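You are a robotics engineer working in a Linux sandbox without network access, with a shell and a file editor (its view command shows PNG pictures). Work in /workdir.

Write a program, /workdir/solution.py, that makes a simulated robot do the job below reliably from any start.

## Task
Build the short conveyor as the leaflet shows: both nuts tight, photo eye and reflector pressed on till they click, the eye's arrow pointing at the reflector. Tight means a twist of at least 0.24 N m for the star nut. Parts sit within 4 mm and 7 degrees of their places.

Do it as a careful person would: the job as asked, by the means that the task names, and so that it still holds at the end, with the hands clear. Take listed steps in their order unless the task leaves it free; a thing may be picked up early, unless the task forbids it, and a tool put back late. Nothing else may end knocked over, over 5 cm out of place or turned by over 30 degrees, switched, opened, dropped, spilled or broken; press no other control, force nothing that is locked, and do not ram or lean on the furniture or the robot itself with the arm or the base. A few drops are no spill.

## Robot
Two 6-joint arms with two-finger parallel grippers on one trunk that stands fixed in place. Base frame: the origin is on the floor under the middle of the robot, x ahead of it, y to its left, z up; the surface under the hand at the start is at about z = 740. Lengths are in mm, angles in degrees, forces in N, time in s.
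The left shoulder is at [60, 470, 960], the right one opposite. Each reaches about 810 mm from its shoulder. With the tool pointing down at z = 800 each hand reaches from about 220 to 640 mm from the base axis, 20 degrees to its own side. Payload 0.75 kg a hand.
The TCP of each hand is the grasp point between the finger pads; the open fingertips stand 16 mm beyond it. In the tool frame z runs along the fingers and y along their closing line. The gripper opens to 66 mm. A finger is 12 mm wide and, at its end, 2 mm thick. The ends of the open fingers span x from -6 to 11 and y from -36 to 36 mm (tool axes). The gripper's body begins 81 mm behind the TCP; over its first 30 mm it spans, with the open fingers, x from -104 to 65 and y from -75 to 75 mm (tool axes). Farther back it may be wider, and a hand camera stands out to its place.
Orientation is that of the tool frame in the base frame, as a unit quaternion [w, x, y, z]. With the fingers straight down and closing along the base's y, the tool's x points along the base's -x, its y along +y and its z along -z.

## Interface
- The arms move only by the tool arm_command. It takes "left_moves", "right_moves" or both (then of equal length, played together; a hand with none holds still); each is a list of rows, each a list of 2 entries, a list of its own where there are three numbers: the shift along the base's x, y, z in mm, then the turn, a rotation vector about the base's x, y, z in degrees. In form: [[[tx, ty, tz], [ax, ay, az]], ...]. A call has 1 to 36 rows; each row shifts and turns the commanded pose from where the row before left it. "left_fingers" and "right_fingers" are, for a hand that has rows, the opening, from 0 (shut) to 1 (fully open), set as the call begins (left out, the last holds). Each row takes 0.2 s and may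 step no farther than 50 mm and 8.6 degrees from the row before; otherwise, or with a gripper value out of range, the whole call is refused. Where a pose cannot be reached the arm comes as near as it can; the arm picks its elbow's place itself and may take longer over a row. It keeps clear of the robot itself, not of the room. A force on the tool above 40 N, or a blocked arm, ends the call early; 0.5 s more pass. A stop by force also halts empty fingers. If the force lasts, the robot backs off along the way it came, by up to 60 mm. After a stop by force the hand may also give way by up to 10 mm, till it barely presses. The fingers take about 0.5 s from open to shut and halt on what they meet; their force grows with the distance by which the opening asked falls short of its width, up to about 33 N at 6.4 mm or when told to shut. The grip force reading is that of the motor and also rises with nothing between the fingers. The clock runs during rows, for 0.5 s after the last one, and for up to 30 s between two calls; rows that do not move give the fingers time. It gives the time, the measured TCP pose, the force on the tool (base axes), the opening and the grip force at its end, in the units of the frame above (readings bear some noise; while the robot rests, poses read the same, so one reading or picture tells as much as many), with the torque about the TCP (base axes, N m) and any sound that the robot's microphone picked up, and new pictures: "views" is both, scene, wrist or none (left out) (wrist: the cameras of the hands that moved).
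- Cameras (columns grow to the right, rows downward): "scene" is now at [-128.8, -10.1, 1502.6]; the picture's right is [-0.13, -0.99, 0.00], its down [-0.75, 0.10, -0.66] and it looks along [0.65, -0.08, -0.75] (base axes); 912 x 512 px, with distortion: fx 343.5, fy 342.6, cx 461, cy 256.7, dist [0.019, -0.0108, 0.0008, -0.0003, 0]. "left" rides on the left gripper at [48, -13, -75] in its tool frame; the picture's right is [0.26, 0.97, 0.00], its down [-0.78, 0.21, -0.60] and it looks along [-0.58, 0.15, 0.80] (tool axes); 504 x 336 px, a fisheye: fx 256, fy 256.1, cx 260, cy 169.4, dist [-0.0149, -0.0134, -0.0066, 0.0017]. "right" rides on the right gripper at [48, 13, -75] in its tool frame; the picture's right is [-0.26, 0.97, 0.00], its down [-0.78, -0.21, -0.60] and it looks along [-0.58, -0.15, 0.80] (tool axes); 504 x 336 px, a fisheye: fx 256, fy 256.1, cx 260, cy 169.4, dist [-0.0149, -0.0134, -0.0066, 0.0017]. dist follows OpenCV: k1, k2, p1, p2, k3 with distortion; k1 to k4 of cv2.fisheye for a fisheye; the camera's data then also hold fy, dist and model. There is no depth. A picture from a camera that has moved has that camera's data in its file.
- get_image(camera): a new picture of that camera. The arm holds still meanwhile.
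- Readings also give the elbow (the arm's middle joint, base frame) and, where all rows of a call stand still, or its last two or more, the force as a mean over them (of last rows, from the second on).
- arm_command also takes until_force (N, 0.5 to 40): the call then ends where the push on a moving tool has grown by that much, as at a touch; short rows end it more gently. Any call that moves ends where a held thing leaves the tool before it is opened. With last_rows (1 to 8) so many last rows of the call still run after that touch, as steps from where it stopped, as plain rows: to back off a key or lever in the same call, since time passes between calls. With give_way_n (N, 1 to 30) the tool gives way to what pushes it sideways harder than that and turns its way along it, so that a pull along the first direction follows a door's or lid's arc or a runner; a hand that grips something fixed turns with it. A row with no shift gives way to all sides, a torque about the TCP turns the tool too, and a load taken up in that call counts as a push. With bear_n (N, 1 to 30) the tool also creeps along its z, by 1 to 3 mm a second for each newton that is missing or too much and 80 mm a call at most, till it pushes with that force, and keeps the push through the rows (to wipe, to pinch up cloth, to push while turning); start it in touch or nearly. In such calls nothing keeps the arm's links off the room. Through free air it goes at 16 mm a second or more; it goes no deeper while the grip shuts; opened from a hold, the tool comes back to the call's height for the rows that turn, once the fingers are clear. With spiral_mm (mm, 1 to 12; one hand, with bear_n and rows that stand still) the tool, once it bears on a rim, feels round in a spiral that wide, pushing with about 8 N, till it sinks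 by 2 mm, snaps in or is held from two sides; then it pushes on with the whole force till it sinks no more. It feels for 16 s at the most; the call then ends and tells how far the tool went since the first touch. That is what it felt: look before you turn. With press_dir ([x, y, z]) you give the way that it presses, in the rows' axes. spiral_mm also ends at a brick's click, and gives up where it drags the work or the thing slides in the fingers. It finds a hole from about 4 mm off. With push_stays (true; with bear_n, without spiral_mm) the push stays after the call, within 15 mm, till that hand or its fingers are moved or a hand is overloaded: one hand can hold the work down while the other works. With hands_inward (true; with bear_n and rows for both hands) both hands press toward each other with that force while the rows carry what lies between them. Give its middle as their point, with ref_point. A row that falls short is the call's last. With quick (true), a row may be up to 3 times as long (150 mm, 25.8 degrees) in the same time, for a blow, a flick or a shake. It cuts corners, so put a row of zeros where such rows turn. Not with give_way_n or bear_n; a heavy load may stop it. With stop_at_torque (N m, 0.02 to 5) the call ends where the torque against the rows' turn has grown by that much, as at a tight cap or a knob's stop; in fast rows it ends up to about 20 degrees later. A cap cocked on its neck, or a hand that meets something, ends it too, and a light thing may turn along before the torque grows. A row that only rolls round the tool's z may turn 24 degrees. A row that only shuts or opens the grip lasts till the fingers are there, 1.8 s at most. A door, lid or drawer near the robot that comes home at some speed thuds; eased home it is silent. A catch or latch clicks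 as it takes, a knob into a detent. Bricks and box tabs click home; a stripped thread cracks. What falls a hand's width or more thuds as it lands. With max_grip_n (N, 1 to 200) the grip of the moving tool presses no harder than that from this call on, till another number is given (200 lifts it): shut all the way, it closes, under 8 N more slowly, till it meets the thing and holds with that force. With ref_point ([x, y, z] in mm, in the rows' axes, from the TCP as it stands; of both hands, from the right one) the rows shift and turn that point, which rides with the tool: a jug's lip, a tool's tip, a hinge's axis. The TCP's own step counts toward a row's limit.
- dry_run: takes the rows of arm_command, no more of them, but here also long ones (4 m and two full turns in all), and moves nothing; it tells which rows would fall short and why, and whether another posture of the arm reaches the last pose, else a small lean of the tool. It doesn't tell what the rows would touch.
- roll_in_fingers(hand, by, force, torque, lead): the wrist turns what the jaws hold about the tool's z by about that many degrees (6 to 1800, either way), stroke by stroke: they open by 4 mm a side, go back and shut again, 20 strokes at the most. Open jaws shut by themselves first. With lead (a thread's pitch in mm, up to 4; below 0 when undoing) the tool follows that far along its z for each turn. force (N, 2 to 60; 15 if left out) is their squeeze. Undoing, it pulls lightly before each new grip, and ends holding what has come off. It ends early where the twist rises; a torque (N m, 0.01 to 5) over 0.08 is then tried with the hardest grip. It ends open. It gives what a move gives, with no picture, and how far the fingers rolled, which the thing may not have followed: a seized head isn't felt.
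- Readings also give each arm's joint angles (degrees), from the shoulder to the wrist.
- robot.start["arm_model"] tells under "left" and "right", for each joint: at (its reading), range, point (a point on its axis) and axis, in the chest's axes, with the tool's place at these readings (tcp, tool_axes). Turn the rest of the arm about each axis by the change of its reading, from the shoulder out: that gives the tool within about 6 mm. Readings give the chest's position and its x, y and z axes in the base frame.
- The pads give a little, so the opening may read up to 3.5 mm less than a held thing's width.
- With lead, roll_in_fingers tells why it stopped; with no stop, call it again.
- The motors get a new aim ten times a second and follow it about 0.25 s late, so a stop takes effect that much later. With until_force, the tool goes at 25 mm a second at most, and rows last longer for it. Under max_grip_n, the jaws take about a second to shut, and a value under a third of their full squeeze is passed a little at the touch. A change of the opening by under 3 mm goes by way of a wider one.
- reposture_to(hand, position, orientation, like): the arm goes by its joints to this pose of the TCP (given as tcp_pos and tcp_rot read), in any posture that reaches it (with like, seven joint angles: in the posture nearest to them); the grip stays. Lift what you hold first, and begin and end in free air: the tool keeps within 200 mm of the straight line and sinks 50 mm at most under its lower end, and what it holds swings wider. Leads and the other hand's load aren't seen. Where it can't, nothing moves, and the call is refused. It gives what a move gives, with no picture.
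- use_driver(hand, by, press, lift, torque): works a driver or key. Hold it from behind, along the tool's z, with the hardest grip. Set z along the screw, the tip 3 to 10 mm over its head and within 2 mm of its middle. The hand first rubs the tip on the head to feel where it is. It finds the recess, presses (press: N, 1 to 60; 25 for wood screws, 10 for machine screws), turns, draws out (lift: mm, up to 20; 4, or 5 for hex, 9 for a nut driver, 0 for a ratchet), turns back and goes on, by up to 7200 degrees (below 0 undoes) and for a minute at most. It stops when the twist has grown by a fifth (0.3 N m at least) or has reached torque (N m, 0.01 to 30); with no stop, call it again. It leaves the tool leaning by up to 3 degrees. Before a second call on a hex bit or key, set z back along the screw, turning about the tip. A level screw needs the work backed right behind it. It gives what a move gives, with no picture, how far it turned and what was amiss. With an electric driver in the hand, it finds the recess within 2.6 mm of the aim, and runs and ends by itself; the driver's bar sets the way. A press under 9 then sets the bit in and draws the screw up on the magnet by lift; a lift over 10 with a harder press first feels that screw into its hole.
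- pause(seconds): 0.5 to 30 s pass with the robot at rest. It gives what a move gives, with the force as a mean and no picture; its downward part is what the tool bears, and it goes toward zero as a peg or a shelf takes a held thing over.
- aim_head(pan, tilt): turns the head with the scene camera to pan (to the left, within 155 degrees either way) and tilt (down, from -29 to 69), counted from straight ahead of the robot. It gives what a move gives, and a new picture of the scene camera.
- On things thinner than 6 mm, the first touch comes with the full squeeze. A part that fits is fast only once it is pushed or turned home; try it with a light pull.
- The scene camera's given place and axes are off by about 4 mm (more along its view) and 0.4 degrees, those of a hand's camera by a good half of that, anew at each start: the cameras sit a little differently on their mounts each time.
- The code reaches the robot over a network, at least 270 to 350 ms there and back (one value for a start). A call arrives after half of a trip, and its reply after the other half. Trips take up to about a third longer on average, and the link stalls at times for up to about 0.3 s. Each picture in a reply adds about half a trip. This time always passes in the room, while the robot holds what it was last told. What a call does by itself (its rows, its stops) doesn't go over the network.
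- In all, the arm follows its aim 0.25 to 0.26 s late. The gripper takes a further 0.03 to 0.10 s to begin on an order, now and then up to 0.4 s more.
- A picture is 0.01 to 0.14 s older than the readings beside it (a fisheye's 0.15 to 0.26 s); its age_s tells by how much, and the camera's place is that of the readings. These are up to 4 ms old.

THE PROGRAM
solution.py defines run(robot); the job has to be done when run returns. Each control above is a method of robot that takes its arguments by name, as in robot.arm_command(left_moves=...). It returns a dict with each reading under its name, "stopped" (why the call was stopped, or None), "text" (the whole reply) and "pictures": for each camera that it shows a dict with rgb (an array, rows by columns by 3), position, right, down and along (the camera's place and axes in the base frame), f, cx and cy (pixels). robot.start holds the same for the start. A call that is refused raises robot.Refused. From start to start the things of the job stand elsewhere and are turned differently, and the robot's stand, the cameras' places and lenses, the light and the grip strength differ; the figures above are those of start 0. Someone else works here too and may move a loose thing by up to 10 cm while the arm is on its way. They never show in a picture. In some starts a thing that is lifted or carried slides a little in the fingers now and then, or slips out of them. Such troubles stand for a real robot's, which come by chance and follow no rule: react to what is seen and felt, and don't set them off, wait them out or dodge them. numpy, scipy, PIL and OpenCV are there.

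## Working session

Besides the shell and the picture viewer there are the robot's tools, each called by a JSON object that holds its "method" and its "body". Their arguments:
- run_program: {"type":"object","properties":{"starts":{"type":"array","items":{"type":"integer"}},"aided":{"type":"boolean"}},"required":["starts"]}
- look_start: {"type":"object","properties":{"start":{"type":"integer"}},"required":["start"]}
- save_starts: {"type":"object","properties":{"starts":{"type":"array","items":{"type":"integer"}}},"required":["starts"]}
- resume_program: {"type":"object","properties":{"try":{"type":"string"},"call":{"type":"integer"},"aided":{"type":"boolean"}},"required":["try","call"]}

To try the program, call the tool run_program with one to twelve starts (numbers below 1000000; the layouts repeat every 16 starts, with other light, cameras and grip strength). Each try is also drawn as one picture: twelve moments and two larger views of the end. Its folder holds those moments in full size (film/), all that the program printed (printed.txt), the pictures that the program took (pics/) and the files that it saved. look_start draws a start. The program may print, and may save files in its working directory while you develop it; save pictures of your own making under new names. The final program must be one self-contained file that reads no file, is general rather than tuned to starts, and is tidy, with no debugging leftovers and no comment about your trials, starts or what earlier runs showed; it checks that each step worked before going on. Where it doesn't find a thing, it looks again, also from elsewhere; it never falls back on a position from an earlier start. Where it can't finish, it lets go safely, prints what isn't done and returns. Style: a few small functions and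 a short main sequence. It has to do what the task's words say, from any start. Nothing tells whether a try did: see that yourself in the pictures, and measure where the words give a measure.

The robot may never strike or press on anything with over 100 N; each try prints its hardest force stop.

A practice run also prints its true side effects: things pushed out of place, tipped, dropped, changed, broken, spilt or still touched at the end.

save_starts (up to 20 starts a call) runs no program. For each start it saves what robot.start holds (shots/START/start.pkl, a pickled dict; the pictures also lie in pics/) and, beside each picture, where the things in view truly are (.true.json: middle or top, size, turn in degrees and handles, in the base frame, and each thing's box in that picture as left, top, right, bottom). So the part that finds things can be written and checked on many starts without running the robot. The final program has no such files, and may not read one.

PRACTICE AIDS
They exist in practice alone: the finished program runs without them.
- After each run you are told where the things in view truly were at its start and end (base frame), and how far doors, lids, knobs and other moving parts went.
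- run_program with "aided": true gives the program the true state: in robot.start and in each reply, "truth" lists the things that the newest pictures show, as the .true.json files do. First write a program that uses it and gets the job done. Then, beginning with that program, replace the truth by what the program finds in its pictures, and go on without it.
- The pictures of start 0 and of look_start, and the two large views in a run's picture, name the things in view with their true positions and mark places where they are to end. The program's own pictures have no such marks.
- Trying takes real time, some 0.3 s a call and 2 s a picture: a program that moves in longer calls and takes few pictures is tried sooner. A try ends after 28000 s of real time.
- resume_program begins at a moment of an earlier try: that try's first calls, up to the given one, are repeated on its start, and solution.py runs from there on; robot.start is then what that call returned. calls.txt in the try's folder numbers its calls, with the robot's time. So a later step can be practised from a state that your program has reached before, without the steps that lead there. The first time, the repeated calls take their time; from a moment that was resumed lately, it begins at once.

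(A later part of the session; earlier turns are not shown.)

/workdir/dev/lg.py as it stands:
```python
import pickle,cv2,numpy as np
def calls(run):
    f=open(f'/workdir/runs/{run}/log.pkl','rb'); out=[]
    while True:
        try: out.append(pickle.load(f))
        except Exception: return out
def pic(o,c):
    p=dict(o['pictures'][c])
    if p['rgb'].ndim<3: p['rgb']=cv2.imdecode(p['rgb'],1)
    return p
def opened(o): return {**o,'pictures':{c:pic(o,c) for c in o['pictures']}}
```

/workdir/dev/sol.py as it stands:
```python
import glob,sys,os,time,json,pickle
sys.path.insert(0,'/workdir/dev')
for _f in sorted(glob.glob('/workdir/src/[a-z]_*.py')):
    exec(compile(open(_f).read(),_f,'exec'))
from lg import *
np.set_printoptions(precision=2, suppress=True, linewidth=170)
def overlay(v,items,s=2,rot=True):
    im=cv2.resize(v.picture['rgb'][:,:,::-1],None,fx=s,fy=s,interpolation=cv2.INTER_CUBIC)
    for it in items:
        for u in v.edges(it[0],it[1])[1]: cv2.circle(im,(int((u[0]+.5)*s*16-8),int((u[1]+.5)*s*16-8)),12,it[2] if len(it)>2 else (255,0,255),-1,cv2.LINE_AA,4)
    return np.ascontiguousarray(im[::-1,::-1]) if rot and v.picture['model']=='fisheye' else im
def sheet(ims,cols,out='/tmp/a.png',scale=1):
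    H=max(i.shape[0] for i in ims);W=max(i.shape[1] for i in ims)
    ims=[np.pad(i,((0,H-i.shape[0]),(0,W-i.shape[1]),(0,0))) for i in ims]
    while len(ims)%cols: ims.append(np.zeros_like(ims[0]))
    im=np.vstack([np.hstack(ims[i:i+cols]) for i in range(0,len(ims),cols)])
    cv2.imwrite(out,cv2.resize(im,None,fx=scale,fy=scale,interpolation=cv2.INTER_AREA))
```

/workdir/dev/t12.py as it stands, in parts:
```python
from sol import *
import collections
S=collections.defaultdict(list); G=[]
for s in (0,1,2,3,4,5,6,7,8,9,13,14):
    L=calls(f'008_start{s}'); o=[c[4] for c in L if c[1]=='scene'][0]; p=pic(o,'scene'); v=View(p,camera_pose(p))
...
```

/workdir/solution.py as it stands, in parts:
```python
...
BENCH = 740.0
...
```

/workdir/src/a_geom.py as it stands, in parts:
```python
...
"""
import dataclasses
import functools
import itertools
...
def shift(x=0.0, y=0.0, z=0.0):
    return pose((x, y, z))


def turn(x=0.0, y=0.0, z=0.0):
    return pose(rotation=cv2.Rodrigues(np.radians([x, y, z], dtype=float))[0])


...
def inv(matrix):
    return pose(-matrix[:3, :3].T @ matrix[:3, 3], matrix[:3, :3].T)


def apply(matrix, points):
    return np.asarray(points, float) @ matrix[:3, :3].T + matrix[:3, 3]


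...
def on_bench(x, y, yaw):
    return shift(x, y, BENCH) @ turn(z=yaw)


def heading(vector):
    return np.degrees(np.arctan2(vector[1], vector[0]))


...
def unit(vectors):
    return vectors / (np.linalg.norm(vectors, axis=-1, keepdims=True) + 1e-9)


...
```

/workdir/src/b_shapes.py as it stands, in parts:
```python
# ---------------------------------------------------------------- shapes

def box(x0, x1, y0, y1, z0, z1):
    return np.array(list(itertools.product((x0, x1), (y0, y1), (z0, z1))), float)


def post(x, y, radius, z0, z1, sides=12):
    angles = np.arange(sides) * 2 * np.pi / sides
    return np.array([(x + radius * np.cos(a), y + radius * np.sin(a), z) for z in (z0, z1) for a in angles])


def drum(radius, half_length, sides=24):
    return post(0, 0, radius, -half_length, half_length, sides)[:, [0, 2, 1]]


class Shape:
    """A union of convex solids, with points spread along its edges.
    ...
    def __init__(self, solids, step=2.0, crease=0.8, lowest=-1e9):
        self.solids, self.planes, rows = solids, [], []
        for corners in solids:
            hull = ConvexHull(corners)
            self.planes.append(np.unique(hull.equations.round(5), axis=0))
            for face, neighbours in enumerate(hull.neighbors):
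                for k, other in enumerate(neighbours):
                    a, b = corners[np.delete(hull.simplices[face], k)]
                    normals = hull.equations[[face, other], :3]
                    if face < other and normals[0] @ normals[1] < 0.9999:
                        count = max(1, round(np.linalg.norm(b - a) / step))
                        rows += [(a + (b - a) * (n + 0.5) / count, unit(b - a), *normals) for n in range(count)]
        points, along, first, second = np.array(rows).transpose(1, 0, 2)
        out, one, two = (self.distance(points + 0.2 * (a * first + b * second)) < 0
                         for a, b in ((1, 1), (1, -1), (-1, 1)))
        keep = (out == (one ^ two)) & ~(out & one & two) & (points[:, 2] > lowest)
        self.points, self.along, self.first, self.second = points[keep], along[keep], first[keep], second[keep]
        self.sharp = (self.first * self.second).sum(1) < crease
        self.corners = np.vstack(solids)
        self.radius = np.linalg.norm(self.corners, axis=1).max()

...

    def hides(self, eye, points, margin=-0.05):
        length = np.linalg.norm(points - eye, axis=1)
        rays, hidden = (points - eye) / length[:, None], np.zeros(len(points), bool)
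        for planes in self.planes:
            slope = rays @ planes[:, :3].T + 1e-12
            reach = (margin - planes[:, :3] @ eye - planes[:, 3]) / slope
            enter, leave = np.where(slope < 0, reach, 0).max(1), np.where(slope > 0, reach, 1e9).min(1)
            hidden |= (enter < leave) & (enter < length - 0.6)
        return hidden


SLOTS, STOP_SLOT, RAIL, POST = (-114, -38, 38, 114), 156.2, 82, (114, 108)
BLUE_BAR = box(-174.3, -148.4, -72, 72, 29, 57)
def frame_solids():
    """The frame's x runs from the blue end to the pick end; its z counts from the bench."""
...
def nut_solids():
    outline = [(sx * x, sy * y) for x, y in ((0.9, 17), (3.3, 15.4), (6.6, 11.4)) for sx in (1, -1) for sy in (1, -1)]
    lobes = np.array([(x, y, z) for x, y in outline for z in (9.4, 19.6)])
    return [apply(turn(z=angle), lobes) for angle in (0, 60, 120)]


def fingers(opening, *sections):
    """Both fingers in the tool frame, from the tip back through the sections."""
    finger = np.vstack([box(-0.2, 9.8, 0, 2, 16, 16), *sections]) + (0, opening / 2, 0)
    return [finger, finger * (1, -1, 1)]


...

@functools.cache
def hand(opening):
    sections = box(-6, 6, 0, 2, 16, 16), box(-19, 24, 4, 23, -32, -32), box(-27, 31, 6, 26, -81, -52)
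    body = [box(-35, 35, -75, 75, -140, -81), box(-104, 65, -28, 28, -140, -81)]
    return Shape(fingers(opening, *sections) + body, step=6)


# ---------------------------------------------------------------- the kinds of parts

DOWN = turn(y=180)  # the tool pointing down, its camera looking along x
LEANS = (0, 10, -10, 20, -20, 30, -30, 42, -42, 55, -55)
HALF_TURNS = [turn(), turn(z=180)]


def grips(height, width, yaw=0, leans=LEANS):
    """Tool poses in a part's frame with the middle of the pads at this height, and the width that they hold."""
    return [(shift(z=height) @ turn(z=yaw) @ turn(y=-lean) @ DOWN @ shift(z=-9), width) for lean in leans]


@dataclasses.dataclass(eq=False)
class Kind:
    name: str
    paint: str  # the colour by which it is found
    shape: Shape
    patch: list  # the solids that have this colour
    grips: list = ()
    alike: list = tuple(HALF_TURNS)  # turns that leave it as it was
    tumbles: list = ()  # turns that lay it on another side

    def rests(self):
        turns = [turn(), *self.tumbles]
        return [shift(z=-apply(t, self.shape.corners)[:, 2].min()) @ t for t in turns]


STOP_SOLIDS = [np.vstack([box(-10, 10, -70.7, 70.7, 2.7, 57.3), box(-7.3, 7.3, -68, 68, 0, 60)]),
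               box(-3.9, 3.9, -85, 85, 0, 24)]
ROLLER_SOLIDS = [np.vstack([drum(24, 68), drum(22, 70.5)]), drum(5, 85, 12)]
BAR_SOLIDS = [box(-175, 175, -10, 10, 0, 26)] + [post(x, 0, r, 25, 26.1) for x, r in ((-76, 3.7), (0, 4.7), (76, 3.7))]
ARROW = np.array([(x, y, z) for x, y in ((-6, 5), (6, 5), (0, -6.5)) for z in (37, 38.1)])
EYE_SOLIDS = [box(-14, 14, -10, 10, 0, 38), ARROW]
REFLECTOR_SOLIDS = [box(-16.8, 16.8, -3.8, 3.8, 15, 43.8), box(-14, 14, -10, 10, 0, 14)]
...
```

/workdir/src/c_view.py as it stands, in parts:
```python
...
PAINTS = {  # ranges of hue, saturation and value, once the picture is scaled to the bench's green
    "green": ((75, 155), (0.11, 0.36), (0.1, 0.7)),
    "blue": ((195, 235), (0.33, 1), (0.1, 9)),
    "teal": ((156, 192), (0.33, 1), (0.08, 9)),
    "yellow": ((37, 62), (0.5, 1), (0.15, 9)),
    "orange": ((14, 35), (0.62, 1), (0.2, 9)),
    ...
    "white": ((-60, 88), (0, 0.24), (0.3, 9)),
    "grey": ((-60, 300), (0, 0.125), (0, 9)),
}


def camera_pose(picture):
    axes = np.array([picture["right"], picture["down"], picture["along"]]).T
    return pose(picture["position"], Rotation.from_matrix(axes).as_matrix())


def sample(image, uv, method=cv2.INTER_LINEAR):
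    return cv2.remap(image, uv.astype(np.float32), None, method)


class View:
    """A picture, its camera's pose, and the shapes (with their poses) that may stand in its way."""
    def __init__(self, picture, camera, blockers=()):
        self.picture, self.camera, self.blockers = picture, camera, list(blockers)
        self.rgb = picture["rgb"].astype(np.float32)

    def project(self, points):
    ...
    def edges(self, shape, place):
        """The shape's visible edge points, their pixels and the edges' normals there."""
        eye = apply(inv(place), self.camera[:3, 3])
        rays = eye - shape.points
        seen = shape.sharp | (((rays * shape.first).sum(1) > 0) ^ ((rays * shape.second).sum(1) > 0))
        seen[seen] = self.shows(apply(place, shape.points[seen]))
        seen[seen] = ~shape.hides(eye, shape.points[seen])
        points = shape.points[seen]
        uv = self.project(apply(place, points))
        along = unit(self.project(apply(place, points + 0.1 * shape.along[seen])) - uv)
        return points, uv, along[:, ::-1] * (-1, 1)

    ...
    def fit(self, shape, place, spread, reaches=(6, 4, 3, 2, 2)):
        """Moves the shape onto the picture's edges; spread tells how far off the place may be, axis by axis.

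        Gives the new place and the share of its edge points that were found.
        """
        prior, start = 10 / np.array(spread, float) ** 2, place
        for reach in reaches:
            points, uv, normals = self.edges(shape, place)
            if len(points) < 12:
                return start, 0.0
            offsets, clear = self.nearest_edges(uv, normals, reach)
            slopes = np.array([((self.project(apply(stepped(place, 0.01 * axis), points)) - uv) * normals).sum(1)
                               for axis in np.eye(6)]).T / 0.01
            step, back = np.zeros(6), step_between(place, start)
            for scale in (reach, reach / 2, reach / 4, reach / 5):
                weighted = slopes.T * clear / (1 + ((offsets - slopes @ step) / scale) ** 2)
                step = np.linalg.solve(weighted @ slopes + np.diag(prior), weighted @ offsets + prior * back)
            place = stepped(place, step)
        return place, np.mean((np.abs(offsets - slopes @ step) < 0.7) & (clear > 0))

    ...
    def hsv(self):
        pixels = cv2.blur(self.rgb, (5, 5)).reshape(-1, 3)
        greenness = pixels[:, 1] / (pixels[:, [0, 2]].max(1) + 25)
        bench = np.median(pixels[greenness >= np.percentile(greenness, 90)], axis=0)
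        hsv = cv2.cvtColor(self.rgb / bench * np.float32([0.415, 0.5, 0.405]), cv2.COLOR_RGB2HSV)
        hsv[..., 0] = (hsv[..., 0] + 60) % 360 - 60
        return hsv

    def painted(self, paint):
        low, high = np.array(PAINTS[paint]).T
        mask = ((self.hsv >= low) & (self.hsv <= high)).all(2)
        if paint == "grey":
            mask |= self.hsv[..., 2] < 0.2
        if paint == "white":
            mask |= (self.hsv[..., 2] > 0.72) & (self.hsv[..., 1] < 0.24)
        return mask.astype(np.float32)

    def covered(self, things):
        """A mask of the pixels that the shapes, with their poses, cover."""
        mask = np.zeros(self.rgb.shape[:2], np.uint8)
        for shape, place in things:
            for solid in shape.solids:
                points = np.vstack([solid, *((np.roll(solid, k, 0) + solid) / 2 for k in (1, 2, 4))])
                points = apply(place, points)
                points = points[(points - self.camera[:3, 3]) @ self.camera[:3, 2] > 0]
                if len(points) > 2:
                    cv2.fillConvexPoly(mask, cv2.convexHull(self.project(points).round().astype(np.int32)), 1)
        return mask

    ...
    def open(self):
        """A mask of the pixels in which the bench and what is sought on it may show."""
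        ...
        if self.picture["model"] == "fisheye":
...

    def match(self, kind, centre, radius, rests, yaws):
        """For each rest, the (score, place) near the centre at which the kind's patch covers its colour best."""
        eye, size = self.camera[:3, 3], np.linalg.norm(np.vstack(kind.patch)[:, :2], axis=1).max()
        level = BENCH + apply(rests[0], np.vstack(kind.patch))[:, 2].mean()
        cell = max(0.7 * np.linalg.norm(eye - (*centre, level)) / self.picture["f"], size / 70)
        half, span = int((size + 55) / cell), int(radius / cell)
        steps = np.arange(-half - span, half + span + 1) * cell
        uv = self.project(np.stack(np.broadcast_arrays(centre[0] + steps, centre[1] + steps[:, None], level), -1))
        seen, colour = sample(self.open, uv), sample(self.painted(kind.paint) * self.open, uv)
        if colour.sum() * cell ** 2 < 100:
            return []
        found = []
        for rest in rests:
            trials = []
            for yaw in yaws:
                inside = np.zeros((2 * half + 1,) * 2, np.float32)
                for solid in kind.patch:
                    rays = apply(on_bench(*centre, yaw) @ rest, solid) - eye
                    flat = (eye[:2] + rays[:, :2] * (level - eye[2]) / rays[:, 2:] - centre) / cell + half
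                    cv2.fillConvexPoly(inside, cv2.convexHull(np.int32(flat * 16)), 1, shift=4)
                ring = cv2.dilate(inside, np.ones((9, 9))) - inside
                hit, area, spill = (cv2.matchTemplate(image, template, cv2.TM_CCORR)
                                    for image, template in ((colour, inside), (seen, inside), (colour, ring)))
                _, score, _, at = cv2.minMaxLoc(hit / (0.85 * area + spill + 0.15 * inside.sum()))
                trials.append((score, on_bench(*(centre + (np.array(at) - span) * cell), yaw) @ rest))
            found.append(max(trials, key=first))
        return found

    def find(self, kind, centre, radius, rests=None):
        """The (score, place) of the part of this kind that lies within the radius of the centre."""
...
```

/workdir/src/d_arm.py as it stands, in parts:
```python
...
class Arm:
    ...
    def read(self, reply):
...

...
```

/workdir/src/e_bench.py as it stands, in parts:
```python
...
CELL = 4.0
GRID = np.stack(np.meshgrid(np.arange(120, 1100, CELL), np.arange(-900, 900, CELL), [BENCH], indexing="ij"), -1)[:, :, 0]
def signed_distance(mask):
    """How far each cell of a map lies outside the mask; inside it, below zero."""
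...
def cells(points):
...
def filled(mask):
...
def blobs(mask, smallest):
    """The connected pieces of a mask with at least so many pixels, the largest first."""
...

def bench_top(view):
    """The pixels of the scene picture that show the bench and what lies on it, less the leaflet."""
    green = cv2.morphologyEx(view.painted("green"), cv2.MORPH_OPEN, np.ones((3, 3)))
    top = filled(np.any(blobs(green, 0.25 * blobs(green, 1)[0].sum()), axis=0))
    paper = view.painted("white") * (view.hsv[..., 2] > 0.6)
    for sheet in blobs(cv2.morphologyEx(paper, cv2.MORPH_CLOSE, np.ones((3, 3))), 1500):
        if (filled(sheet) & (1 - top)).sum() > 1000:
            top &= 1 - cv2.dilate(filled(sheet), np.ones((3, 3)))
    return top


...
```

View /tmp/a.png

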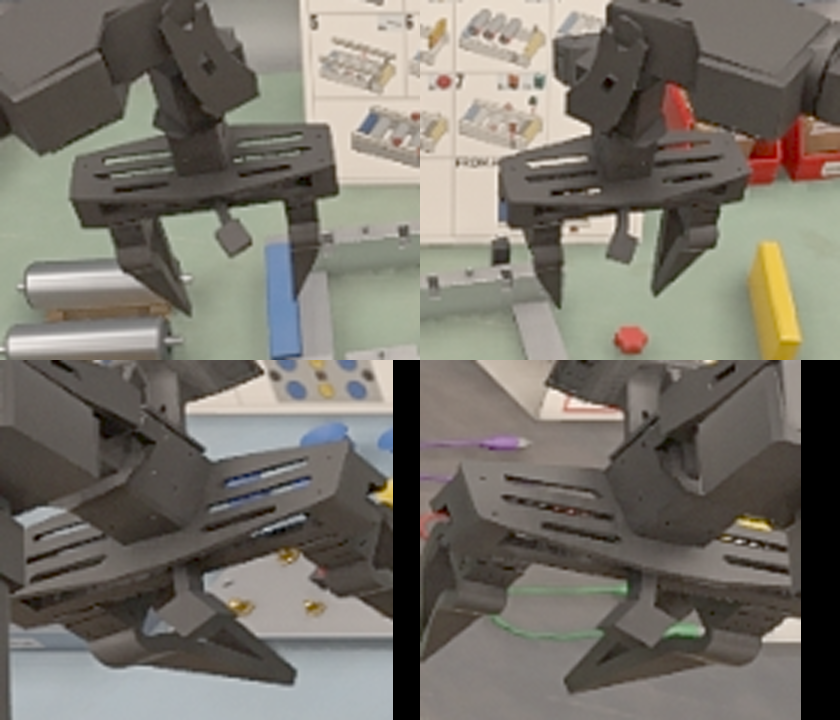

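```bash
cd /workdir && python3 - <<'E'
import re
s=open('src/b_shapes.py').read()
a=s.index("        points, along, first, second = np.array(rows)"); b=s.index("    def hides(")
s=s[:a]+'''        self.faces, self.starts = np.vstack(self.planes), np.cumsum([0] + [len(p) for p in self.planes[:-1]])
        points, along, left, right = np.array(rows).transpose(1, 0, 2)
        out, one, two = (self.distance(points + 0.2 * (a * left + b * right)) < 0
                         for a, b in ((1, 1), (1, -1), (-1, 1)))
        keep = (out == (one ^ two)) & ~(out & one & two) & (points[:, 2] > lowest)
        self.points, self.along, self.left, self.right = points[keep], along[keep], left[keep], right[keep]
        self.sharp = (self.left * self.right).sum(1) < crease
        self.corners = np.vstack(solids)
        self.bounds = self.corners.min(0), self.corners.max(0)
        self.radius = np.linalg.norm(self.corners, axis=1).max()

    def distance(self, points):
        return np.maximum.reduceat(self.faces[:, :3] @ points.T + self.faces[:, 3:], self.starts).min(0)

    def nearest(self, points):
        near = ((points > self.bounds[0] - AMPLE) & (points < self.bounds[1] + AMPLE)).all(1)
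        return self.distance(points[near]).min(initial=AMPLE)

'''+s[b:]
s=s.replace('''# ---------------------------------------------------------------- shapes

''','''# ---------------------------------------------------------------- shapes

AMPLE = 20.0  # a gap that needs no closer measure


''')
s=s.replace('''SLOTS, STOP_SLOT, RAIL, POST =''','''def gap(body, others):
    """The room between a body, which is a shape with its pose, and other bodies."""
    (shape, place), least = body, AMPLE
    for other, there in others:
        relative = inv(there) @ place
        if np.linalg.norm(relative[:3, 3]) < shape.radius + other.radius:
            least = min(least, other.nearest(apply(relative, shape.points)),
                        shape.nearest(apply(inv(relative), other.points)))
    return least


SLOTS, STOP_SLOT, RAIL, POST =''')
a=s.index("@functools.cache\ndef hand")
s=s[:a]+'''@functools.cache
def jaws(opening):
    sections = box(-6, 6, 0, 2, 16, 16), box(-19, 24, 4, 23, -32, -32), box(-27, 31, 6, 26, -81, -52)
    return Shape(fingers(opening, *sections), step=6)


@functools.cache
def hand(opening):
    body = [box(-35, 35, -75, 75, -140, -81), box(-104, 65, -28, 28, -140, -81), box(38, 58, -26, 26, -90, -69)]
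    return Shape(jaws(opening).solids + body, step=6)


TRUNK = Shape([box(-100, 180, -560, 560, 790, 830)] + [post(60, y, radius, 830, top) for y in (-470, 470)
                                                       for radius, top in ((135, 842), (85, 1000))], step=25)


# ---------------------------------------------------------------- the kinds of parts

DOWN = turn(y=180)  # the tool pointing down, its camera looking along x
LEANS = (0, 10, 20, 30, 42, 55)
HALF_TURNS = np.array([turn(), turn(z=180)])
Grip = collections.namedtuple("Grip", "pick hold width opening cost")


def grips(at, width, yaws=(0,), leans=LEANS, aside=0, skews=(0,)):
    """Tool poses in a part's frame, with the middle of the pads at a point or so far aside of it.

    A skewed pick turns the part as the fingers shut, so the hold differs from it.
    """
    found = []
    for yaw, lean, skew in itertools.product(yaws, sorted({*leans, *(-lean for lean in leans)}), skews):
        pads, tool = shift(*at) @ turn(z=yaw) @ shift(x=-aside * np.sign(lean)), turn(y=-lean) @ DOWN @ shift(z=-9)
        found.append(Grip(pads @ turn(z=skew) @ tool, pads @ tool, width, min(width + 16 + abs(skew), 66),
                          aside / 50 + abs(skew) / 20))
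    return found


@dataclasses.dataclass(eq=False)
class Kind:
    name: str
    paint: str  # the colour by which it is found
    shape: Shape
    patch: list  # the solids that have this colour
    grips: list
    alike: list = tuple(HALF_TURNS)  # turns that leave it as it was
    tumbles: list = ()  # turns that lay it on another side

    def rests(self):
        turns = [turn(), *self.tumbles]
        return [shift(z=-apply(t, self.shape.corners)[:, 2].min()) @ t for t in turns]

    def tools(self, places, phase):
        """The tool poses, by turn and grip, that pick or hold it at the places."""
        own = np.array(self.alike)[:, None] @ np.array([getattr(grip, phase) for grip in self.grips])
        return places[..., None, None, :, :] @ own


STOP_SOLIDS = [np.vstack([box(-10, 10, -70.7, 70.7, 2.7, 57.3), box(-7.3, 7.3, -68, 68, 0, 60)]),
               box(-3.9, 3.9, -85, 85, 0, 24)]
ROLLER_SOLIDS = [np.vstack([drum(24, 68), drum(22, 70.5)]), drum(5, 85, 12)]
BAR_SOLIDS = [box(-175, 175, -10, 10, 0, 26)] + [post(x, 0, r, 25, 26.1) for x, r in ((-76, 3.7), (0, 4.7), (76, 3.7))]
ARROW = np.array([(x, y, z) for x, y in ((-6, 5), (6, 5), (0, -6.5)) for z in (37, 38.1)])
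EYE_SOLIDS = [box(-14, 14, -10, 10, 0, 38), ARROW]
REFLECTOR_SOLIDS = [box(-16.8, 16.8, -3.8, 3.8, 15, 43.8), box(-14, 14, -10, 10, 0, 14)]
ROLLS = [half @ turn(y=angle) for half in HALF_TURNS for angle in (0, 10, -10, 19, -19, 30, -30, 42, -42)]
FRAME_GRIPS = [grip for x in (-130, -76, 76, 140, 166) for y in (-RAIL, RAIL)
               for grip in grips((x, y, 37), 20, (0, 180), LEANS[:4])]

FRAME = Kind("frame", "blue", Shape(frame_solids(), step=4, lowest=3), [BLUE_BAR], FRAME_GRIPS, [turn()])
STOP = Kind("end stop", "yellow", Shape(STOP_SOLIDS, crease=0.5), STOP_SOLIDS,
            grips((0, 0, 42), 20, [90]) + grips((0, 0, 42), 20, [90], (42, 55), 50, (0, 20, -20, 35, -35)),
            tumbles=[turn(y=90)])
ROLLER = Kind("plain roller", "grey", Shape(ROLLER_SOLIDS, step=3, crease=0.5), ROLLER_SOLIDS[:1],
              grips((0, 0, 0), 48, [90], LEANS[:5]) + grips((0, 0, 0), 48, [90], (20, 30), 20), ROLLS)
BRAKE = dataclasses.replace(ROLLER, name="brake roller", paint="black")
BAR = Kind("guide bar", "white", Shape(BAR_SOLIDS, step=3), BAR_SOLIDS[:1], grips((0, 0, 15), 20),
           tumbles=[turn(x=90)])
NUT = Kind("star nut", "red", Shape(nut_solids(), crease=-2), nut_solids(), grips((0, 0, 15), 30, [90]),
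           [turn(z=angle) for angle in range(0, 360, 60)])
EYE = Kind("photo eye", "teal", Shape(EYE_SOLIDS), EYE_SOLIDS[:1],
           grips((0, 0, 25), 20, (0, 180)) + grips((0, 0, 25), 28, (90, 270)), [turn()], [turn(x=90), turn(y=90)])
REFLECTOR = Kind("reflector", "orange", Shape(REFLECTOR_SOLIDS), REFLECTOR_SOLIDS[:1],
                 grips((0, 0, 30), 8) + grips((0, 0, 30), 34, [90]), tumbles=[turn(x=90), turn(y=90)])
KIT = [STOP, BAR, BAR, BRAKE, ROLLER, ROLLER, ROLLER, NUT, NUT, EYE, REFLECTOR]


'''
open('src/b_shapes.py','w').write(s)

s=open('src/a_geom.py').read()
s=s.replace("import dataclasses\n","import collections\nimport dataclasses\n")
open('src/a_geom.py','w').write(s)

s=open('src/c_view.py').read()
s=s.replace("shape.first","shape.left").replace("shape.second","shape.right")
s=s.replace('''    "grey": ((-60, 300), (0, 0.125), (0, 9)),
''','''    "grey": ((-60, 300), (0, 0.125), (0, 9)),
    "black": ((-60, 300), (0, 0.3), (0, 0.24)),
''')
a=s.index("    def painted("); b=s.index("    def covered(")
s=s[:a]+'''    def painted(self, paint):
        if paint not in self.masks:
            mask = cv2.inRange(self.hsv, *np.array(PAINTS[paint], float).T) > 0
            if paint == "grey":
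                mask |= self.hsv[..., 2] < 0.2
            if paint == "white":
                mask |= (self.hsv[..., 2] > 0.72) & (self.hsv[..., 1] < 0.24)
            self.masks[paint] = mask.astype(np.float32)
        return self.masks[paint]

'''+s[b:]
s=s.replace('''        self.rgb = picture["rgb"].astype(np.float32)
''','''        self.rgb, self.masks = picture["rgb"].astype(np.float32), {}
''')
open('src/c_view.py','w').write(s)
E
cat > dev/t15.py <<'E'
from sol import *
import cProfile,pstats
# brightness of rollers in the scene pictures
for s in (0,1,2,3,4,5,6,7,8,9,13,14):
    L=calls(f'008_start{s}'); o=[c[4] for c in L if c[1]=='scene'][0]; p=pic(o,'scene'); v=View(p,camera_pose(p)); out=[]
    for t in o['truth']:
        if t['name'].endswith(' roller'):
            P=shift(*t['centre'])@turn(z=t['yaw']); m=cv2.erode(v.covered([(Shape(ROLLER.patch,step=50),P)]),np.ones((5,5)))>0
            out.append(f"{t['name'][0]} V{np.percentile(v.hsv[m][:,2],[10,50,90])} b{v.painted('black')[m].mean():.2f}")
    print(s,*out[1:],'S',np.percentile(v.hsv[m][:,1],[50,90]))
E
python3 dev/t15.py
```

```text
0 p V[0.2  0.33 0.68] b0.23 p V[0.21 0.33 0.67] b0.28 b V[0.09 0.17 0.22] b0.98 S [0.09 0.18]
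1 p V[0.19 0.35 0.63] b0.19 p V[0.23 0.44 0.62] b0.12 b V[0.12 0.18 0.23] b0.84 S [0.08 0.32]
2 p V[0.18 0.44 0.81] b0.16 p V[0.21 0.45 0.81] b0.23 b V[0.08 0.18 0.22] b0.94 S [0.09 0.21]
3 p V[0.18 0.26 0.76] b0.25 p V[0.16 0.27 0.74] b0.25 b V[0.1  0.17 0.23] b0.79 S [0.06 0.43]
4 p V[0.18 0.4  0.72] b0.20 p V[0.21 0.41 0.71] b0.27 b V[0.08 0.17 0.23] b0.98 S [0.07 0.09]
5 p V[0.14 0.29 0.76] b0.28 p V[0.14 0.31 0.78] b0.22 b V[0.1  0.17 0.22] b0.97 S [0.07 0.12]
6 p V[0.22 0.31 0.83] b0.26 p V[0.22 0.33 0.83] b0.23 b V[0.09 0.17 0.22] b0.99 S [0.06 0.1 ]
7 p V[0.17 0.34 0.6 ] b0.23 p V[0.19 0.33 0.61] b0.32 b V[0.07 0.16 0.2 ] b0.99 S [0.05 0.09]
8 p V[0.21 0.42 0.73] b0.18 p V[0.23 0.43 0.72] b0.13 b V[0.13 0.19 0.22] b0.95 S [0.07 0.13]
9 p V[0.23 0.48 0.83] b0.12 p V[0.24 0.49 0.82] b0.12 b V[0.11 0.19 0.22] b0.98 S [0.06 0.08]
13 p V[0.2  0.33 0.62] b0.24 p V[0.2  0.35 0.61] b0.35 b V[0.08 0.17 0.23] b0.95 S [0.07 0.15]
14 p V[0.19 0.46 0.76] b0.19 p V[0.21 0.47 0.77] b0.30 b V[0.07 0.18 0.23] b0.91 S [0.06 0.17]
```

```bash
cd /workdir && python3 - <<'E'
s=open('src/e_bench.py').read()
a=s.index("def bench_top(")
s=s[:a]+'''def footprints(bodies):
    """A map of the bench cells that lie under the bodies."""
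    mask = np.zeros(GRID.shape[:2], np.uint8)
    for shape, place in bodies:
        cv2.fillConvexPoly(mask, cv2.convexHull(np.int32(np.column_stack(cells(apply(place, shape.corners))[::-1]))), 1)
    return mask


class Bench:
    """Maps of the bench top and of the leaflet and bins on it, made from a scene picture."""

    def __init__(self, view):
        green = cv2.morphologyEx(view.painted("green"), cv2.MORPH_OPEN, np.ones((3, 3)))
        top, uv = filled(np.any(blobs(green, 0.25 * blobs(green, 1)[0].sum()), axis=0)), view.project(GRID)
        fixed = np.zeros_like(top)
        for mask, smallest, beyond in ((view.painted("white") * (view.hsv[..., 2] > 0.6), 1500, 1000),
                                       (view.painted("red"), 250, 10)):
            for blob in blobs(cv2.morphologyEx(mask, cv2.MORPH_CLOSE, np.ones((3, 3))), smallest):
                if (filled(blob) & (1 - top)).sum() > beyond:
                    fixed |= cv2.dilate(filled(blob), np.ones((3, 3)))
        self.inside = -signed_distance(sample(top, uv))
        self.clear = signed_distance(sample(fixed, uv))
        self.room = np.minimum(self.inside, self.clear)
        self.pixels = top & (1 - fixed)

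    def gap(self, body):
        """The room between a body and the bench top or what stands fixed on it; the leaflet leans back."""
        points = apply(body[1], body[0].points)
        height = points[:, 2] - BENCH
        return min((self.clear[cells(points)] + 0.25 * height).min(), 2 * height.min())


def search(view, kind):
    """The best (score, place) of a kind anywhere on the bench."""
    colour = sample(view.painted(kind.paint) * view.open, view.project(GRID))
    size = np.ptp(np.vstack(kind.patch), axis=0)[:2].max()
    amount, rough = cv2.GaussianBlur(colour, (0, 0), min(size, 80) / 4 / CELL), []
    yaws = range(0, 360 if kind is FRAME else 180, 30 if size < 60 else 10)
    least = max(0.35 * amount.max(), 0.02)
    while amount.max() > least and len(rough) < 8:
        centre = GRID[np.unravel_index(amount.argmax(), amount.shape)][:2]
        radius = 0.5 * size + (170 if kind is FRAME else 15)
        rough += view.match(kind, centre, radius, kind.rests()[:1], yaws)
        amount[(np.abs(GRID[..., :2] - centre) < radius).all(2)] = 0
    return max((view.find(kind, place[:2, 3], 30) for _, place in sorted(rough, key=first)[-2:]),
               key=first, default=(0.0, None))


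def find_frame(view):
    """The frame's (score, place), from its blue end and its edges."""
    _, place = search(view, FRAME)
    if place is None:
        return 0.0, None
    end = BLUE_BAR.mean(0)
    return max((view.fit(FRAME.shape, place @ shift(*end) @ half @ shift(*-end), (9, 9, 2, 0.3, 0.3, 4), (4, 4, 3, 2, 2))
                for half in HALF_TURNS), key=first)


def find_parts(view, kinds):
    """A (kind, place) for each of the kinds that shows; what is found is left out of the further search."""
    found = []
    for kind in kinds:
        score, place = search(view, kind)
        if score > 0.3:
            view.leave_out([(kind.shape, place)])
            found.append((kind, place, score))
    return found


'''
open('src/e_bench.py','w').write(s)
s=open('src/c_view.py').read()
s=s.replace('''        Gives the new place and the share of its edge points that were found.''','''        Gives the share of its edge points that were found and the new place.''')
s=s.replace("                return start, 0.0","                return 0.0, start").replace("        return place, np.mean((np.abs(offsets - slopes @ step) < 0.7) & (clear > 0))","        return np.mean((np.abs(offsets - slopes @ step) < 0.7) & (clear > 0)), place")
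s=s.replace('''    def match(self''','''    def leave_out(self, bodies):
        self.open = self.open * (1 - self.covered(bodies))

    def match(self''')
s=s.replace('''        level = BENCH + apply(rests[0], np.vstack(kind.patch))[:, 2].mean()''','''        level = BENCH + apply(rests[0], np.vstack(kind.patch))[:, 2].mean()''')
open('src/c_view.py','w').write(s)
s=open('src/b_shapes.py').read()
s=s.replace('''    tumbles: list = ()  # turns that lay it on another side

    def rests(self):
        turns = [turn(), *self.tumbles]
        return [shift(z=-apply(t, self.shape.corners)[:, 2].min()) @ t for t in turns]
''','''    tumbles: list = ()  # turns that lay it on another side
    raised: float = 0  # by what it lies on

    def rests(self):
        turns = [turn(), *self.tumbles]
        return [shift(z=self.raised - apply(t, self.shape.corners)[:, 2].min()) @ t for t in turns]
''').replace("(20, 30), 20), ROLLS)","(20, 30), 20), ROLLS, raised=5)")
open('src/b_shapes.py','w').write(s)
E
cat > dev/t13.py <<'E'
from sol import *
ims=[]; W={}
for s in map(int,sys.argv[1:]):
    L=calls(f'008_start{s}'); o=[c[4] for c in L if c[1]=='scene'][0]; p=pic(o,'scene'); v=View(p,camera_pose(p)); t0=time.time()
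    b=Bench(v); top=b.pixels; v.open=v.open*top; sc,F=find_frame(v); v.leave_out([(FRAME.shape,F)])
    found=[(FRAME,F,sc)]+find_parts(v,KIT); out=[]; D=[]
    for k,P,sc in found:
        t=min((t for t in o['truth'] if k.name in t['name'] and 'cradle' not in t['name']),key=lambda t:np.linalg.norm(t['centre'][:2]-P[:2,3]))
        m=360 if k is FRAME else 60 if k is NUT else 180
        d=P[:2,3]-t['centre'][:2]; D.append(d); d=d-D[0]; out.append(f"{k.name[:3]} {sc:.1f} {d[0]:.0f},{d[1]:.0f},{(heading(P[:3,0])-t['yaw']+m/2)%m-m/2:.0f}{'' if P[2,2]>.9 else ' TIP'}")
    print(s,len(found),round(time.time()-t0),'|'.join(out))
    im=overlay(v,[(k.shape,P) for k,P,_ in found],1); im[cv2.resize(top,im.shape[1::-1])==0]//=2; ims.append(im[130:410,150:750])
sheet(ims[:6],2)
E
OMP_NUM_THREADS=1 python3 dev/t13.py 0 3 6 8 13 14 1 2 4 5 7 9
```

```text
0 12 13 fra 0.9 0,0,-0|end 0.9 -1,3,-2|gui 0.9 3,-0,-1|gui 0.9 2,-1,0|bra 0.8 1,-5,-4|pla 0.8 13,-4,-1|pla 0.7 -4,-5,-1|pla 0.7 -8,-4,-1|sta 0.8 7,-2,29|sta 0.8 7,-3,-11|pho 0.8 2,1,14|ref 0.8 1,3,11
3 12 15 fra 0.9 0,0,-1|end 0.9 6,-4,1|gui 0.9 0,0,1|gui 0.9 2,-0,1|bra 0.9 2,0,-1|pla 0.8 16,4,4|pla 0.7 13,2,4|pla 0.7 -3,2,0|sta 0.8 9,-6,-16|sta 0.8 7,-5,0|pho 0.8 4,-2,4|ref 0.8 -2,-0,-13
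6 12 18 fra 0.9 0,0,-0|end 0.9 -2,1,-1|gui 0.7 2,-1,0|gui 0.7 12,1,-1|bra 0.8 -1,-3,-3|pla 0.8 -2,-2,-1|pla 0.7 -8,-4,-1|pla 0.7 14,-4,4|sta 0.8 5,-2,5|sta 0.8 4,-0,12|pho 0.7 -0,1,1|ref 0.8 -3,3,-6
8 12 16 fra 0.9 0,0,0|end 0.9 -1,2,2|gui 0.9 2,0,-0|gui 0.9 1,-2,0|bra 0.8 -2,-6,-2|pla 0.8 11,-2,0|pla 0.7 -7,-5,-2|pla 0.7 14,-0,0|sta 0.8 9,-1,-6|sta 0.6 5,1,9|pho 0.8 3,1,2|ref 0.8 -0,4,5
13 12 15 fra 0.9 0,0,0|end 0.9 1,-5,0|gui 0.9 2,1,0|gui 0.7 2,1,1|bra 0.9 3,5,1|pla 0.8 18,5,1|pla 0.7 14,7,-3|pla 0.7 -1,2,-1|sta 0.8 11,-7,1|sta 0.8 12,-3,14|pho 0.6 1,-1,-12|ref 0.7 -1,-2,-10
14 12 20 fra 0.9 0,0,-1|end 0.9 4,-3,-1|gui 0.9 2,2,0|gui 0.9 1,2,-1|bra 0.9 4,2,2|pla 0.9 16,5,2|pla 0.8 10,4,-0|pla 0.7 -1,0,-2|sta 0.8 5,-4,3|sta 0.8 7,-4,-1|pho 0.6 -1,1,0|ref 0.8 -4,2,-20
1 12 17 fra 0.8 0,0,-0|end 0.9 -2,7,-0|gui 0.8 2,-5,-0|gui 0.9 3,-1,-0|bra 0.8 -3,-6,-2|pla 0.8 5,-2,-4|pla 0.8 13,-1,-0|pla 0.7 -11,-5,-2|sta 0.8 7,1,1|sta 0.8 5,2,5|pho 0.7 3,3,6|ref 0.8 1,4,11
2 12 28 fra 0.9 0,0,0|end 0.9 -2,2,-1|gui 0.9 1,1,-0|gui 0.9 2,2,1|bra 0.8 2,-0,0|pla 0.8 16,3,0|pla 0.8 7,0,8|pla 0.7 -3,-4,-1|sta 0.8 6,-3,-4|sta 0.8 6,-1,-1|pho 0.7 1,2,16|ref 0.7 -2,4,-9
4 12 22 fra 0.9 0,0,-0|end 0.9 -4,4,1|gui 0.9 0,-1,-0|gui 0.6 3,-0,2|bra 0.8 1,-2,2|pla 0.8 8,3,-0|pla 0.8 16,4,2|pla 0.7 -5,-5,-4|sta 0.8 4,-0,4|sta 0.8 5,-1,-7|pho 0.8 -2,3,-10|ref 0.8 -4,6,-9
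5 12 27 fra 0.9 0,0,0|end 0.9 -1,-1,-0|gui 0.8 1,2,-0|gui 0.7 4,1,1|bra 0.8 -1,-2,-1|pla 0.7 -6,-3,-1|pla 0.7 -4,-0,-1|pla 0.7 2,-1,-5|sta 0.8 7,-4,11|sta 0.8 6,-3,1|pho 0.8 1,-0,-16|ref 0.7 -1,2,-13
7 12 28 fra 0.9 0,0,-0|end 0.9 -1,-0,-1|gui 0.9 -0,2,-1|gui 0.8 1,2,-1|bra 0.9 3,-2,1|pla 0.8 -8,-7,-8|pla 0.8 -11,-6,1|pla 0.8 21,3,1|sta 0.8 6,-2,-5|sta 0.8 5,-3,-3|pho 0.6 -1,2,-13|ref 0.6 -4,3,-5
9 12 18 fra 0.9 0,0,-0|end 0.9 1,1,-1|gui 0.9 -0,1,1|gui 0.9 1,-1,0|bra 0.8 2,-0,-1|pla 0.8 14,5,1|pla 0.8 11,4,3|pla 0.8 -7,-1,-1|sta 0.8 8,-5,-1|sta 0.8 8,-5,2|pho 0.6 0,-1,8|ref 0.8 1,0,-4
```

View /tmp/a.png

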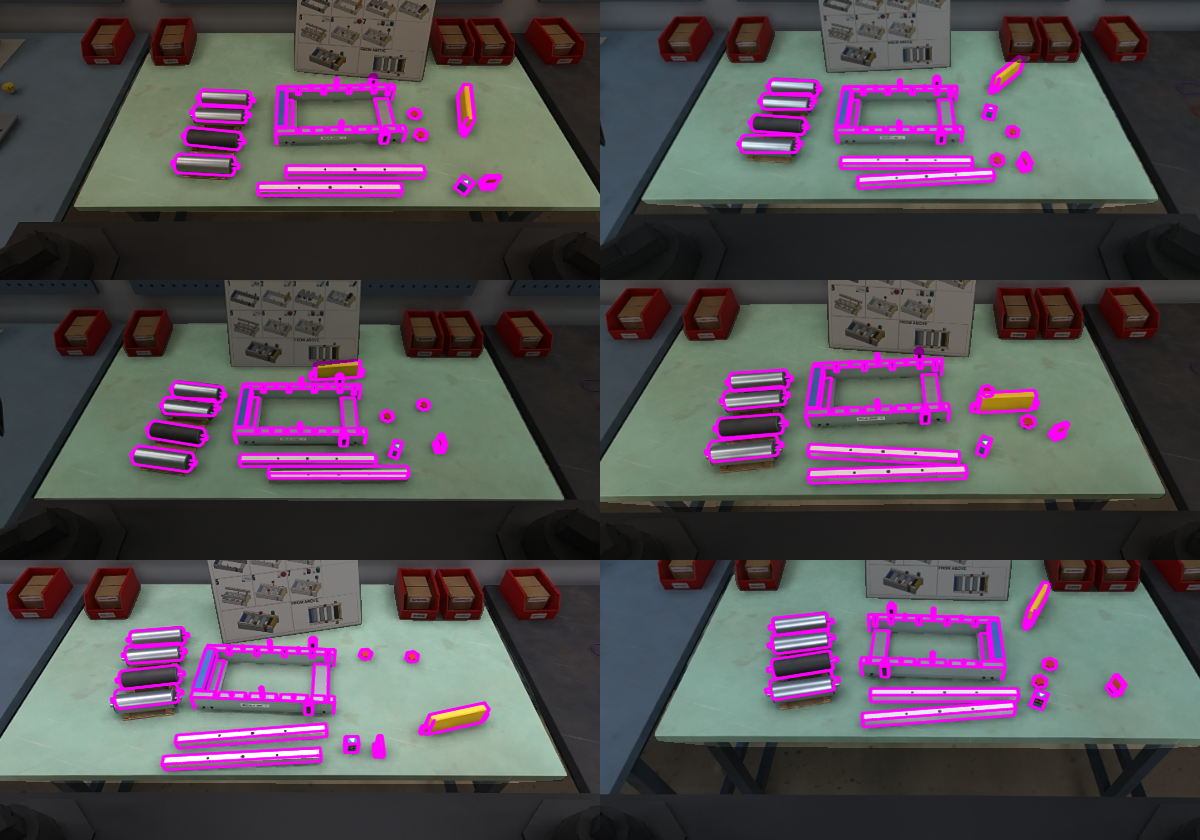

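```bash
cd /workdir && OMP_NUM_THREADS=1 python3 -m cProfile -s tottime dev/t13.py 2 | head -22 | cut -c1-150; python3 -c "
import cv2; print(cv2.getNumThreads(), cv2.__version__)"; nproc; uptime
```

```text
2 12 19 fra 0.9 0,0,0|end 0.9 -2,2,-1|gui 0.9 1,1,-0|gui 0.9 2,2,1|bra 0.8 2,-0,0|pla 0.8 16,3,0|pla 0.8 7,0,8|pla 0.7 -3,-4,-1|sta 0.8 6,-3,-4|sta 0.
         874624 function calls (858191 primitive calls) in 21.853 seconds

   Ordered by: internal time

   ncalls  tottime  percall  cumtime  percall filename:lineno(function)
     5292   15.985    0.003   15.985    0.003 {matchTemplate}
       83    0.661    0.008   18.277    0.220 c_view.py:161(match)
    12961    0.399    0.000    0.399    0.000 {method 'reduce' of 'numpy.ufunc' objects}
        8    0.281    0.035    0.764    0.096 b_shapes.py:25(__init__)
      287    0.270    0.001    0.621    0.002 c_view.py:32(project)
     2857    0.269    0.000    0.273    0.000 a_geom.py:48(apply)
      210    0.194    0.001    0.194    0.001 {remap}
     1772    0.190    0.000    0.190    0.000 {dilate}
       12    0.130    0.011   18.785    1.565 e_bench.py:60(search)
    88/85    0.129    0.001    0.137    0.002 {built-in method _imp.create_dynamic}
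      488    0.120    0.000    0.120    0.000 {built-in method marshal.loads}
     4936    0.119    0.000    0.119    0.000 {Rodrigues}
       22    0.108    0.005    0.247    0.011 b_shapes.py:55(hides)
    10230    0.103    0.000    0.134    0.000 _twodim_base_impl.py:176(eye)
    10690    0.096    0.000    0.172    0.000 _linalg.py:2623(norm)
     3956    0.093    0.000    0.446    0.000 a_geom.py:61(on_bench)
2 4.12.0
2
 20:03:07 up  1:23,  0 users,  load average: 0.97, 0.79, 0.67
```

```bash
cd /workdir && python3 - <<'E'
s=open('src/c_view.py').read()
a=s.index("    def match(self")
s=s[:a]+'''    def match(self, kind, centre, radius, rest, yaws):
        """The (score, place) near the centre at which the kind's patch covers its colour best."""
        patch, eye = apply(rest, np.vstack(kind.patch)), self.camera[:3, 3]
        size, level = np.linalg.norm(patch[:, :2], axis=1).max(), BENCH + patch[:, 2].mean()
        cell = max(0.7 * np.linalg.norm(eye - (*centre, level)) / self.picture["f"], size / 45, radius / 60)
        half, span = int((size + 45) / cell), int(radius / cell)
        steps = np.arange(-half - span, half + span + 1) * cell
        uv = self.project(np.stack(np.broadcast_arrays(centre[0] + steps, centre[1] + steps[:, None], level), -1))
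        seen, colour = sample(self.open, uv), sample(self.painted(kind.paint) * self.open, uv)
        best = 0.0, on_bench(*centre, 0) @ rest
        for yaw in yaws if colour.sum() * cell ** 2 > 100 else ():
            inside = np.zeros((2 * half + 1,) * 2, np.float32)
            for solid in kind.patch:
                rays = apply(on_bench(*centre, yaw) @ rest, solid) - eye
                flat = (eye[:2] + rays[:, :2] * (level - eye[2]) / rays[:, 2:] - centre) / cell + half
                cv2.fillConvexPoly(inside, cv2.convexHull(np.int32(flat * 16)), 1, shift=4)
            ring = cv2.dilate(inside, np.ones((7, 7))) - inside
            hit, area, spill = (cv2.matchTemplate(image, template, cv2.TM_CCORR)
                                for image, template in ((colour, inside), (seen, inside), (colour, ring)))
            _, score, _, at = cv2.minMaxLoc(hit / (0.85 * area + spill + 0.15 * inside.sum()))
            best = max(best, (score, on_bench(*(centre + (np.array(at) - span) * cell), yaw) @ rest), key=first)
        return best

    def find(self, kind, centre, radius):
        """The (score, place) of a part of this kind within the radius of the centre, upright or not."""
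        step, best = 20 if kind.shape.radius < 60 else 9, (0.0, None)
        for tumbled, rest in enumerate(kind.rests()):
            _, place = self.match(kind, centre, radius, rest, range(0, 360 if kind is FRAME else 180, step))
            yaws = heading((place @ inv(rest))[:3, 0]) + np.linspace(-0.6, 0.6, 7) * step
            score, place = self.match(kind, place[:2, 3], 12, rest, yaws)
            best = max(best, (score - 0.06 * bool(tumbled), place), key=first)
        return best

    def settle(self, kind, place):
        """The (score, place) with the best fit to the edges, of those that the kind's colour can't tell apart."""
        middle = apply(place, np.mean(kind.patch[0], axis=0))
        halves = HALF_TURNS[:2 if kind in (FRAME, EYE) or place[2, 2] < 0.5 else 1]
        away = unit((middle - self.camera[:3, 3]) * (1, 1, 0))
        starts = [shift(*(middle + step * away)) @ half @ shift(*-middle) @ place
                  for half in halves for step in (0, -7, -14, 7)]
        return max((self.fit(kind.shape, start, (5, 5, 1, 0.3, 0.3, 5), (4, 3, 2, 2)) for start in starts), key=first)


'''
open('src/c_view.py','w').write(s)
s=open('src/e_bench.py').read()
a=s.index("def search(")
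s=s[:a]+'''def search(view, kind):
    """The best (score, place) of a kind anywhere on the bench."""
    colour = sample(view.painted(kind.paint) * view.open, view.project(GRID))
    size = np.ptp(np.vstack(kind.patch), axis=0)[:2].max()
    amount, rough = cv2.GaussianBlur(colour, (0, 0), min(size, 80) / 4 / CELL), []
    yaws = range(0, 360 if kind is FRAME else 180, 30 if size < 60 else 10)
    least, radius = max(0.35 * amount.max(), 0.02), 0.5 * size + (170 if kind is FRAME else 15)
    while amount.max() > least and len(rough) < 8:
        centre = GRID[np.unravel_index(amount.argmax(), amount.shape)][:2]
        rough.append(view.match(kind, centre, radius, kind.rests()[0], yaws))
        amount[(np.abs(GRID[..., :2] - centre) < radius).all(2)] = 0
    return max((view.find(kind, place[:2, 3], 30) for _, place in sorted(rough, key=first)[-2:]),
               key=first, default=(0.0, None))


def find_parts(view, kinds):
    """A Thing for each of the kinds that shows; what is found is left out of the further search."""
    things = []
    for kind in kinds:
        score, place = search(view, kind)
        if score > 0.35:
            things.append(Thing(kind, place if kind is NUT else view.settle(kind, place)[1]))
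            view.leave_out([things[-1].body])
    return things


'''
open('src/e_bench.py','w').write(s)
s=open('src/b_shapes.py').read()
s=s.replace('''STOP_SOLIDS = [np''','''@dataclasses.dataclass(eq=False)
class Thing:
    kind: Kind
    place: np.ndarray

    @property
    def body(self):
        return self.kind.shape, self.place


STOP_SOLIDS = [np''',1).replace("KIT = [STOP","KIT = [FRAME, STOP")
open('src/b_shapes.py','w').write(s)
E
cat > dev/t13.py <<'E'
from sol import *
ims=[]; W={}
for s in map(int,sys.argv[1:]):
    L=calls(f'008_start{s}'); o=[c[4] for c in L if c[1]=='scene'][0]; p=pic(o,'scene'); v=View(p,camera_pose(p)); t0=time.time()
    b=Bench(v); top=b.pixels; v.open=v.open*top
    found=[(t.kind,t.place) for t in find_parts(v,KIT)]; out=[]; D=[]; W[s]=[(k.name,P) for k,P in found]
    for k,P in found:
        t=min((t for t in o['truth'] if k.name in t['name'] and 'cradle' not in t['name']),key=lambda t:np.linalg.norm(t['centre'][:2]-P[:2,3]))
        m=360 if k in(FRAME,EYE) else 60 if k is NUT else 180
        d=P[:2,3]-t['centre'][:2]; D.append(d); d=d-D[0]; out.append(f"{k.name[:3]} {d[0]:.0f},{d[1]:.0f},{(heading(P[:3,0])-t['yaw']+m/2)%m-m/2:.0f}{'' if P[2,2]>.9 else ' TIP'}")
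    print(s,len(found),round(time.time()-t0),'|'.join(out))
pickle.dump(W,open('/tmp/survey.pkl','wb'))
E
OMP_NUM_THREADS=1 python3 dev/t13.py 0 3 6 8 13 14 1 2 4 5 7 9
```

```text
0 12 11 fra 0,0,-0|end 1,3,-1|gui 2,0,-0|gui 3,-2,-0|bra 1,-4,-1|pla 0,-4,-1|pla 5,-4,3|pla -1,-4,0|sta 9,-2,29|sta 9,-3,-11|pho 3,2,13|ref 2,2,9
3 12 12 fra 0,0,-1|end 3,-2,0|gui -0,-1,0|gui -0,-0,0|bra 1,0,-0|pla 2,1,1|pla 1,1,-0|pla 4,3,1|sta 8,-6,-16|sta 6,-5,0|pho 3,-2,3|ref -1,-2,-11
6 12 10 fra 0,0,-0|end -3,1,0|gui 1,-0,-0|gui 0,1,-0|bra 1,-3,-1|pla 2,-1,-1|pla -0,-2,-1|pla 3,-7,4|sta 5,-2,5|sta 5,0,12|pho -0,2,2|ref -1,2,-5
8 12 10 fra 0,0,0|end 0,2,1|gui 3,-1,0|gui 2,-2,0|bra 1,-3,-1|pla 0,-4,0|pla -13,-12,-1|pla -2,-4,-1|sta 10,-1,-6|sta 6,1,9|pho 2,1,1|ref 2,3,5
13 12 10 fra 0,0,0|end -1,-4,0|gui -0,2,-0|gui -1,3,-0|bra 1,4,0|pla 0,2,0|pla 2,3,-1|pla 3,4,0|sta 10,-7,1|sta 11,-3,14|pho -1,-2,170|ref -1,-2,-6
14 12 9 fra 0,0,-1|end 0,-2,-1|gui -0,2,-0|gui -1,2,-1|bra 1,1,0|pla 2,2,0|pla 4,2,-0|pla 3,1,-0|sta 5,-4,3|sta 6,-4,-1|pho -2,1,180|ref -15,10,-20
1 12 8 fra 0,0,-0|end -1,7,-0|gui 3,-3,0|gui 3,0,-0|bra -1,-5,-1|pla -2,-4,-2|pla 1,-4,1|pla -4,-2,-1|sta 8,1,1|sta 7,2,5|pho 4,3,-175|ref 3,4,8
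2 12 9 fra 0,0,0|end -0,1,-1|gui 1,0,-0|gui 2,1,0|bra 2,-1,-1|pla 3,-1,1|pla 1,-3,4|pla 2,-2,-1|sta 6,-3,-4|sta 7,-2,-1|pho 1,2,-167|ref -0,3,-6
4 12 10 fra 0,0,-0|end -4,4,-0|gui 1,-0,-1|gui 1,0,0|bra 1,-2,-0|pla 1,-2,-0|pla 2,-2,-0|pla 1,-2,-1|sta 5,-0,4|sta 6,-1,-7|pho -2,3,-8|ref -2,5,-6
5 12 12 fra 0,0,0|end 0,0,0|gui 1,-0,0|gui -0,-1,0|bra -0,-0,-1|pla 0,-0,-0|pla 1,1,-0|pla -1,-2,-1|sta 7,-4,11|sta 6,-3,1|pho 0,0,-14|ref -0,1,-11
7 12 13 fra 0,0,-0|end -0,0,-0|gui 1,1,-0|gui 1,1,-1|bra 2,-2,-0|pla 2,-2,-3|pla -22,-10,-1|pla 3,-1,0|sta 7,-2,-5|sta 5,-3,-3|pho -1,3,169|ref -2,3,-2
9 12 9 fra 0,0,-0|end 2,0,-0|gui 1,-0,-0|gui 2,-0,0|bra 0,-0,0|pla 1,0,1|pla 1,-0,1|pla 0,0,-0|sta 9,-5,-1|sta 9,-5,2|pho 1,-1,-173|ref 2,-2,-3
```

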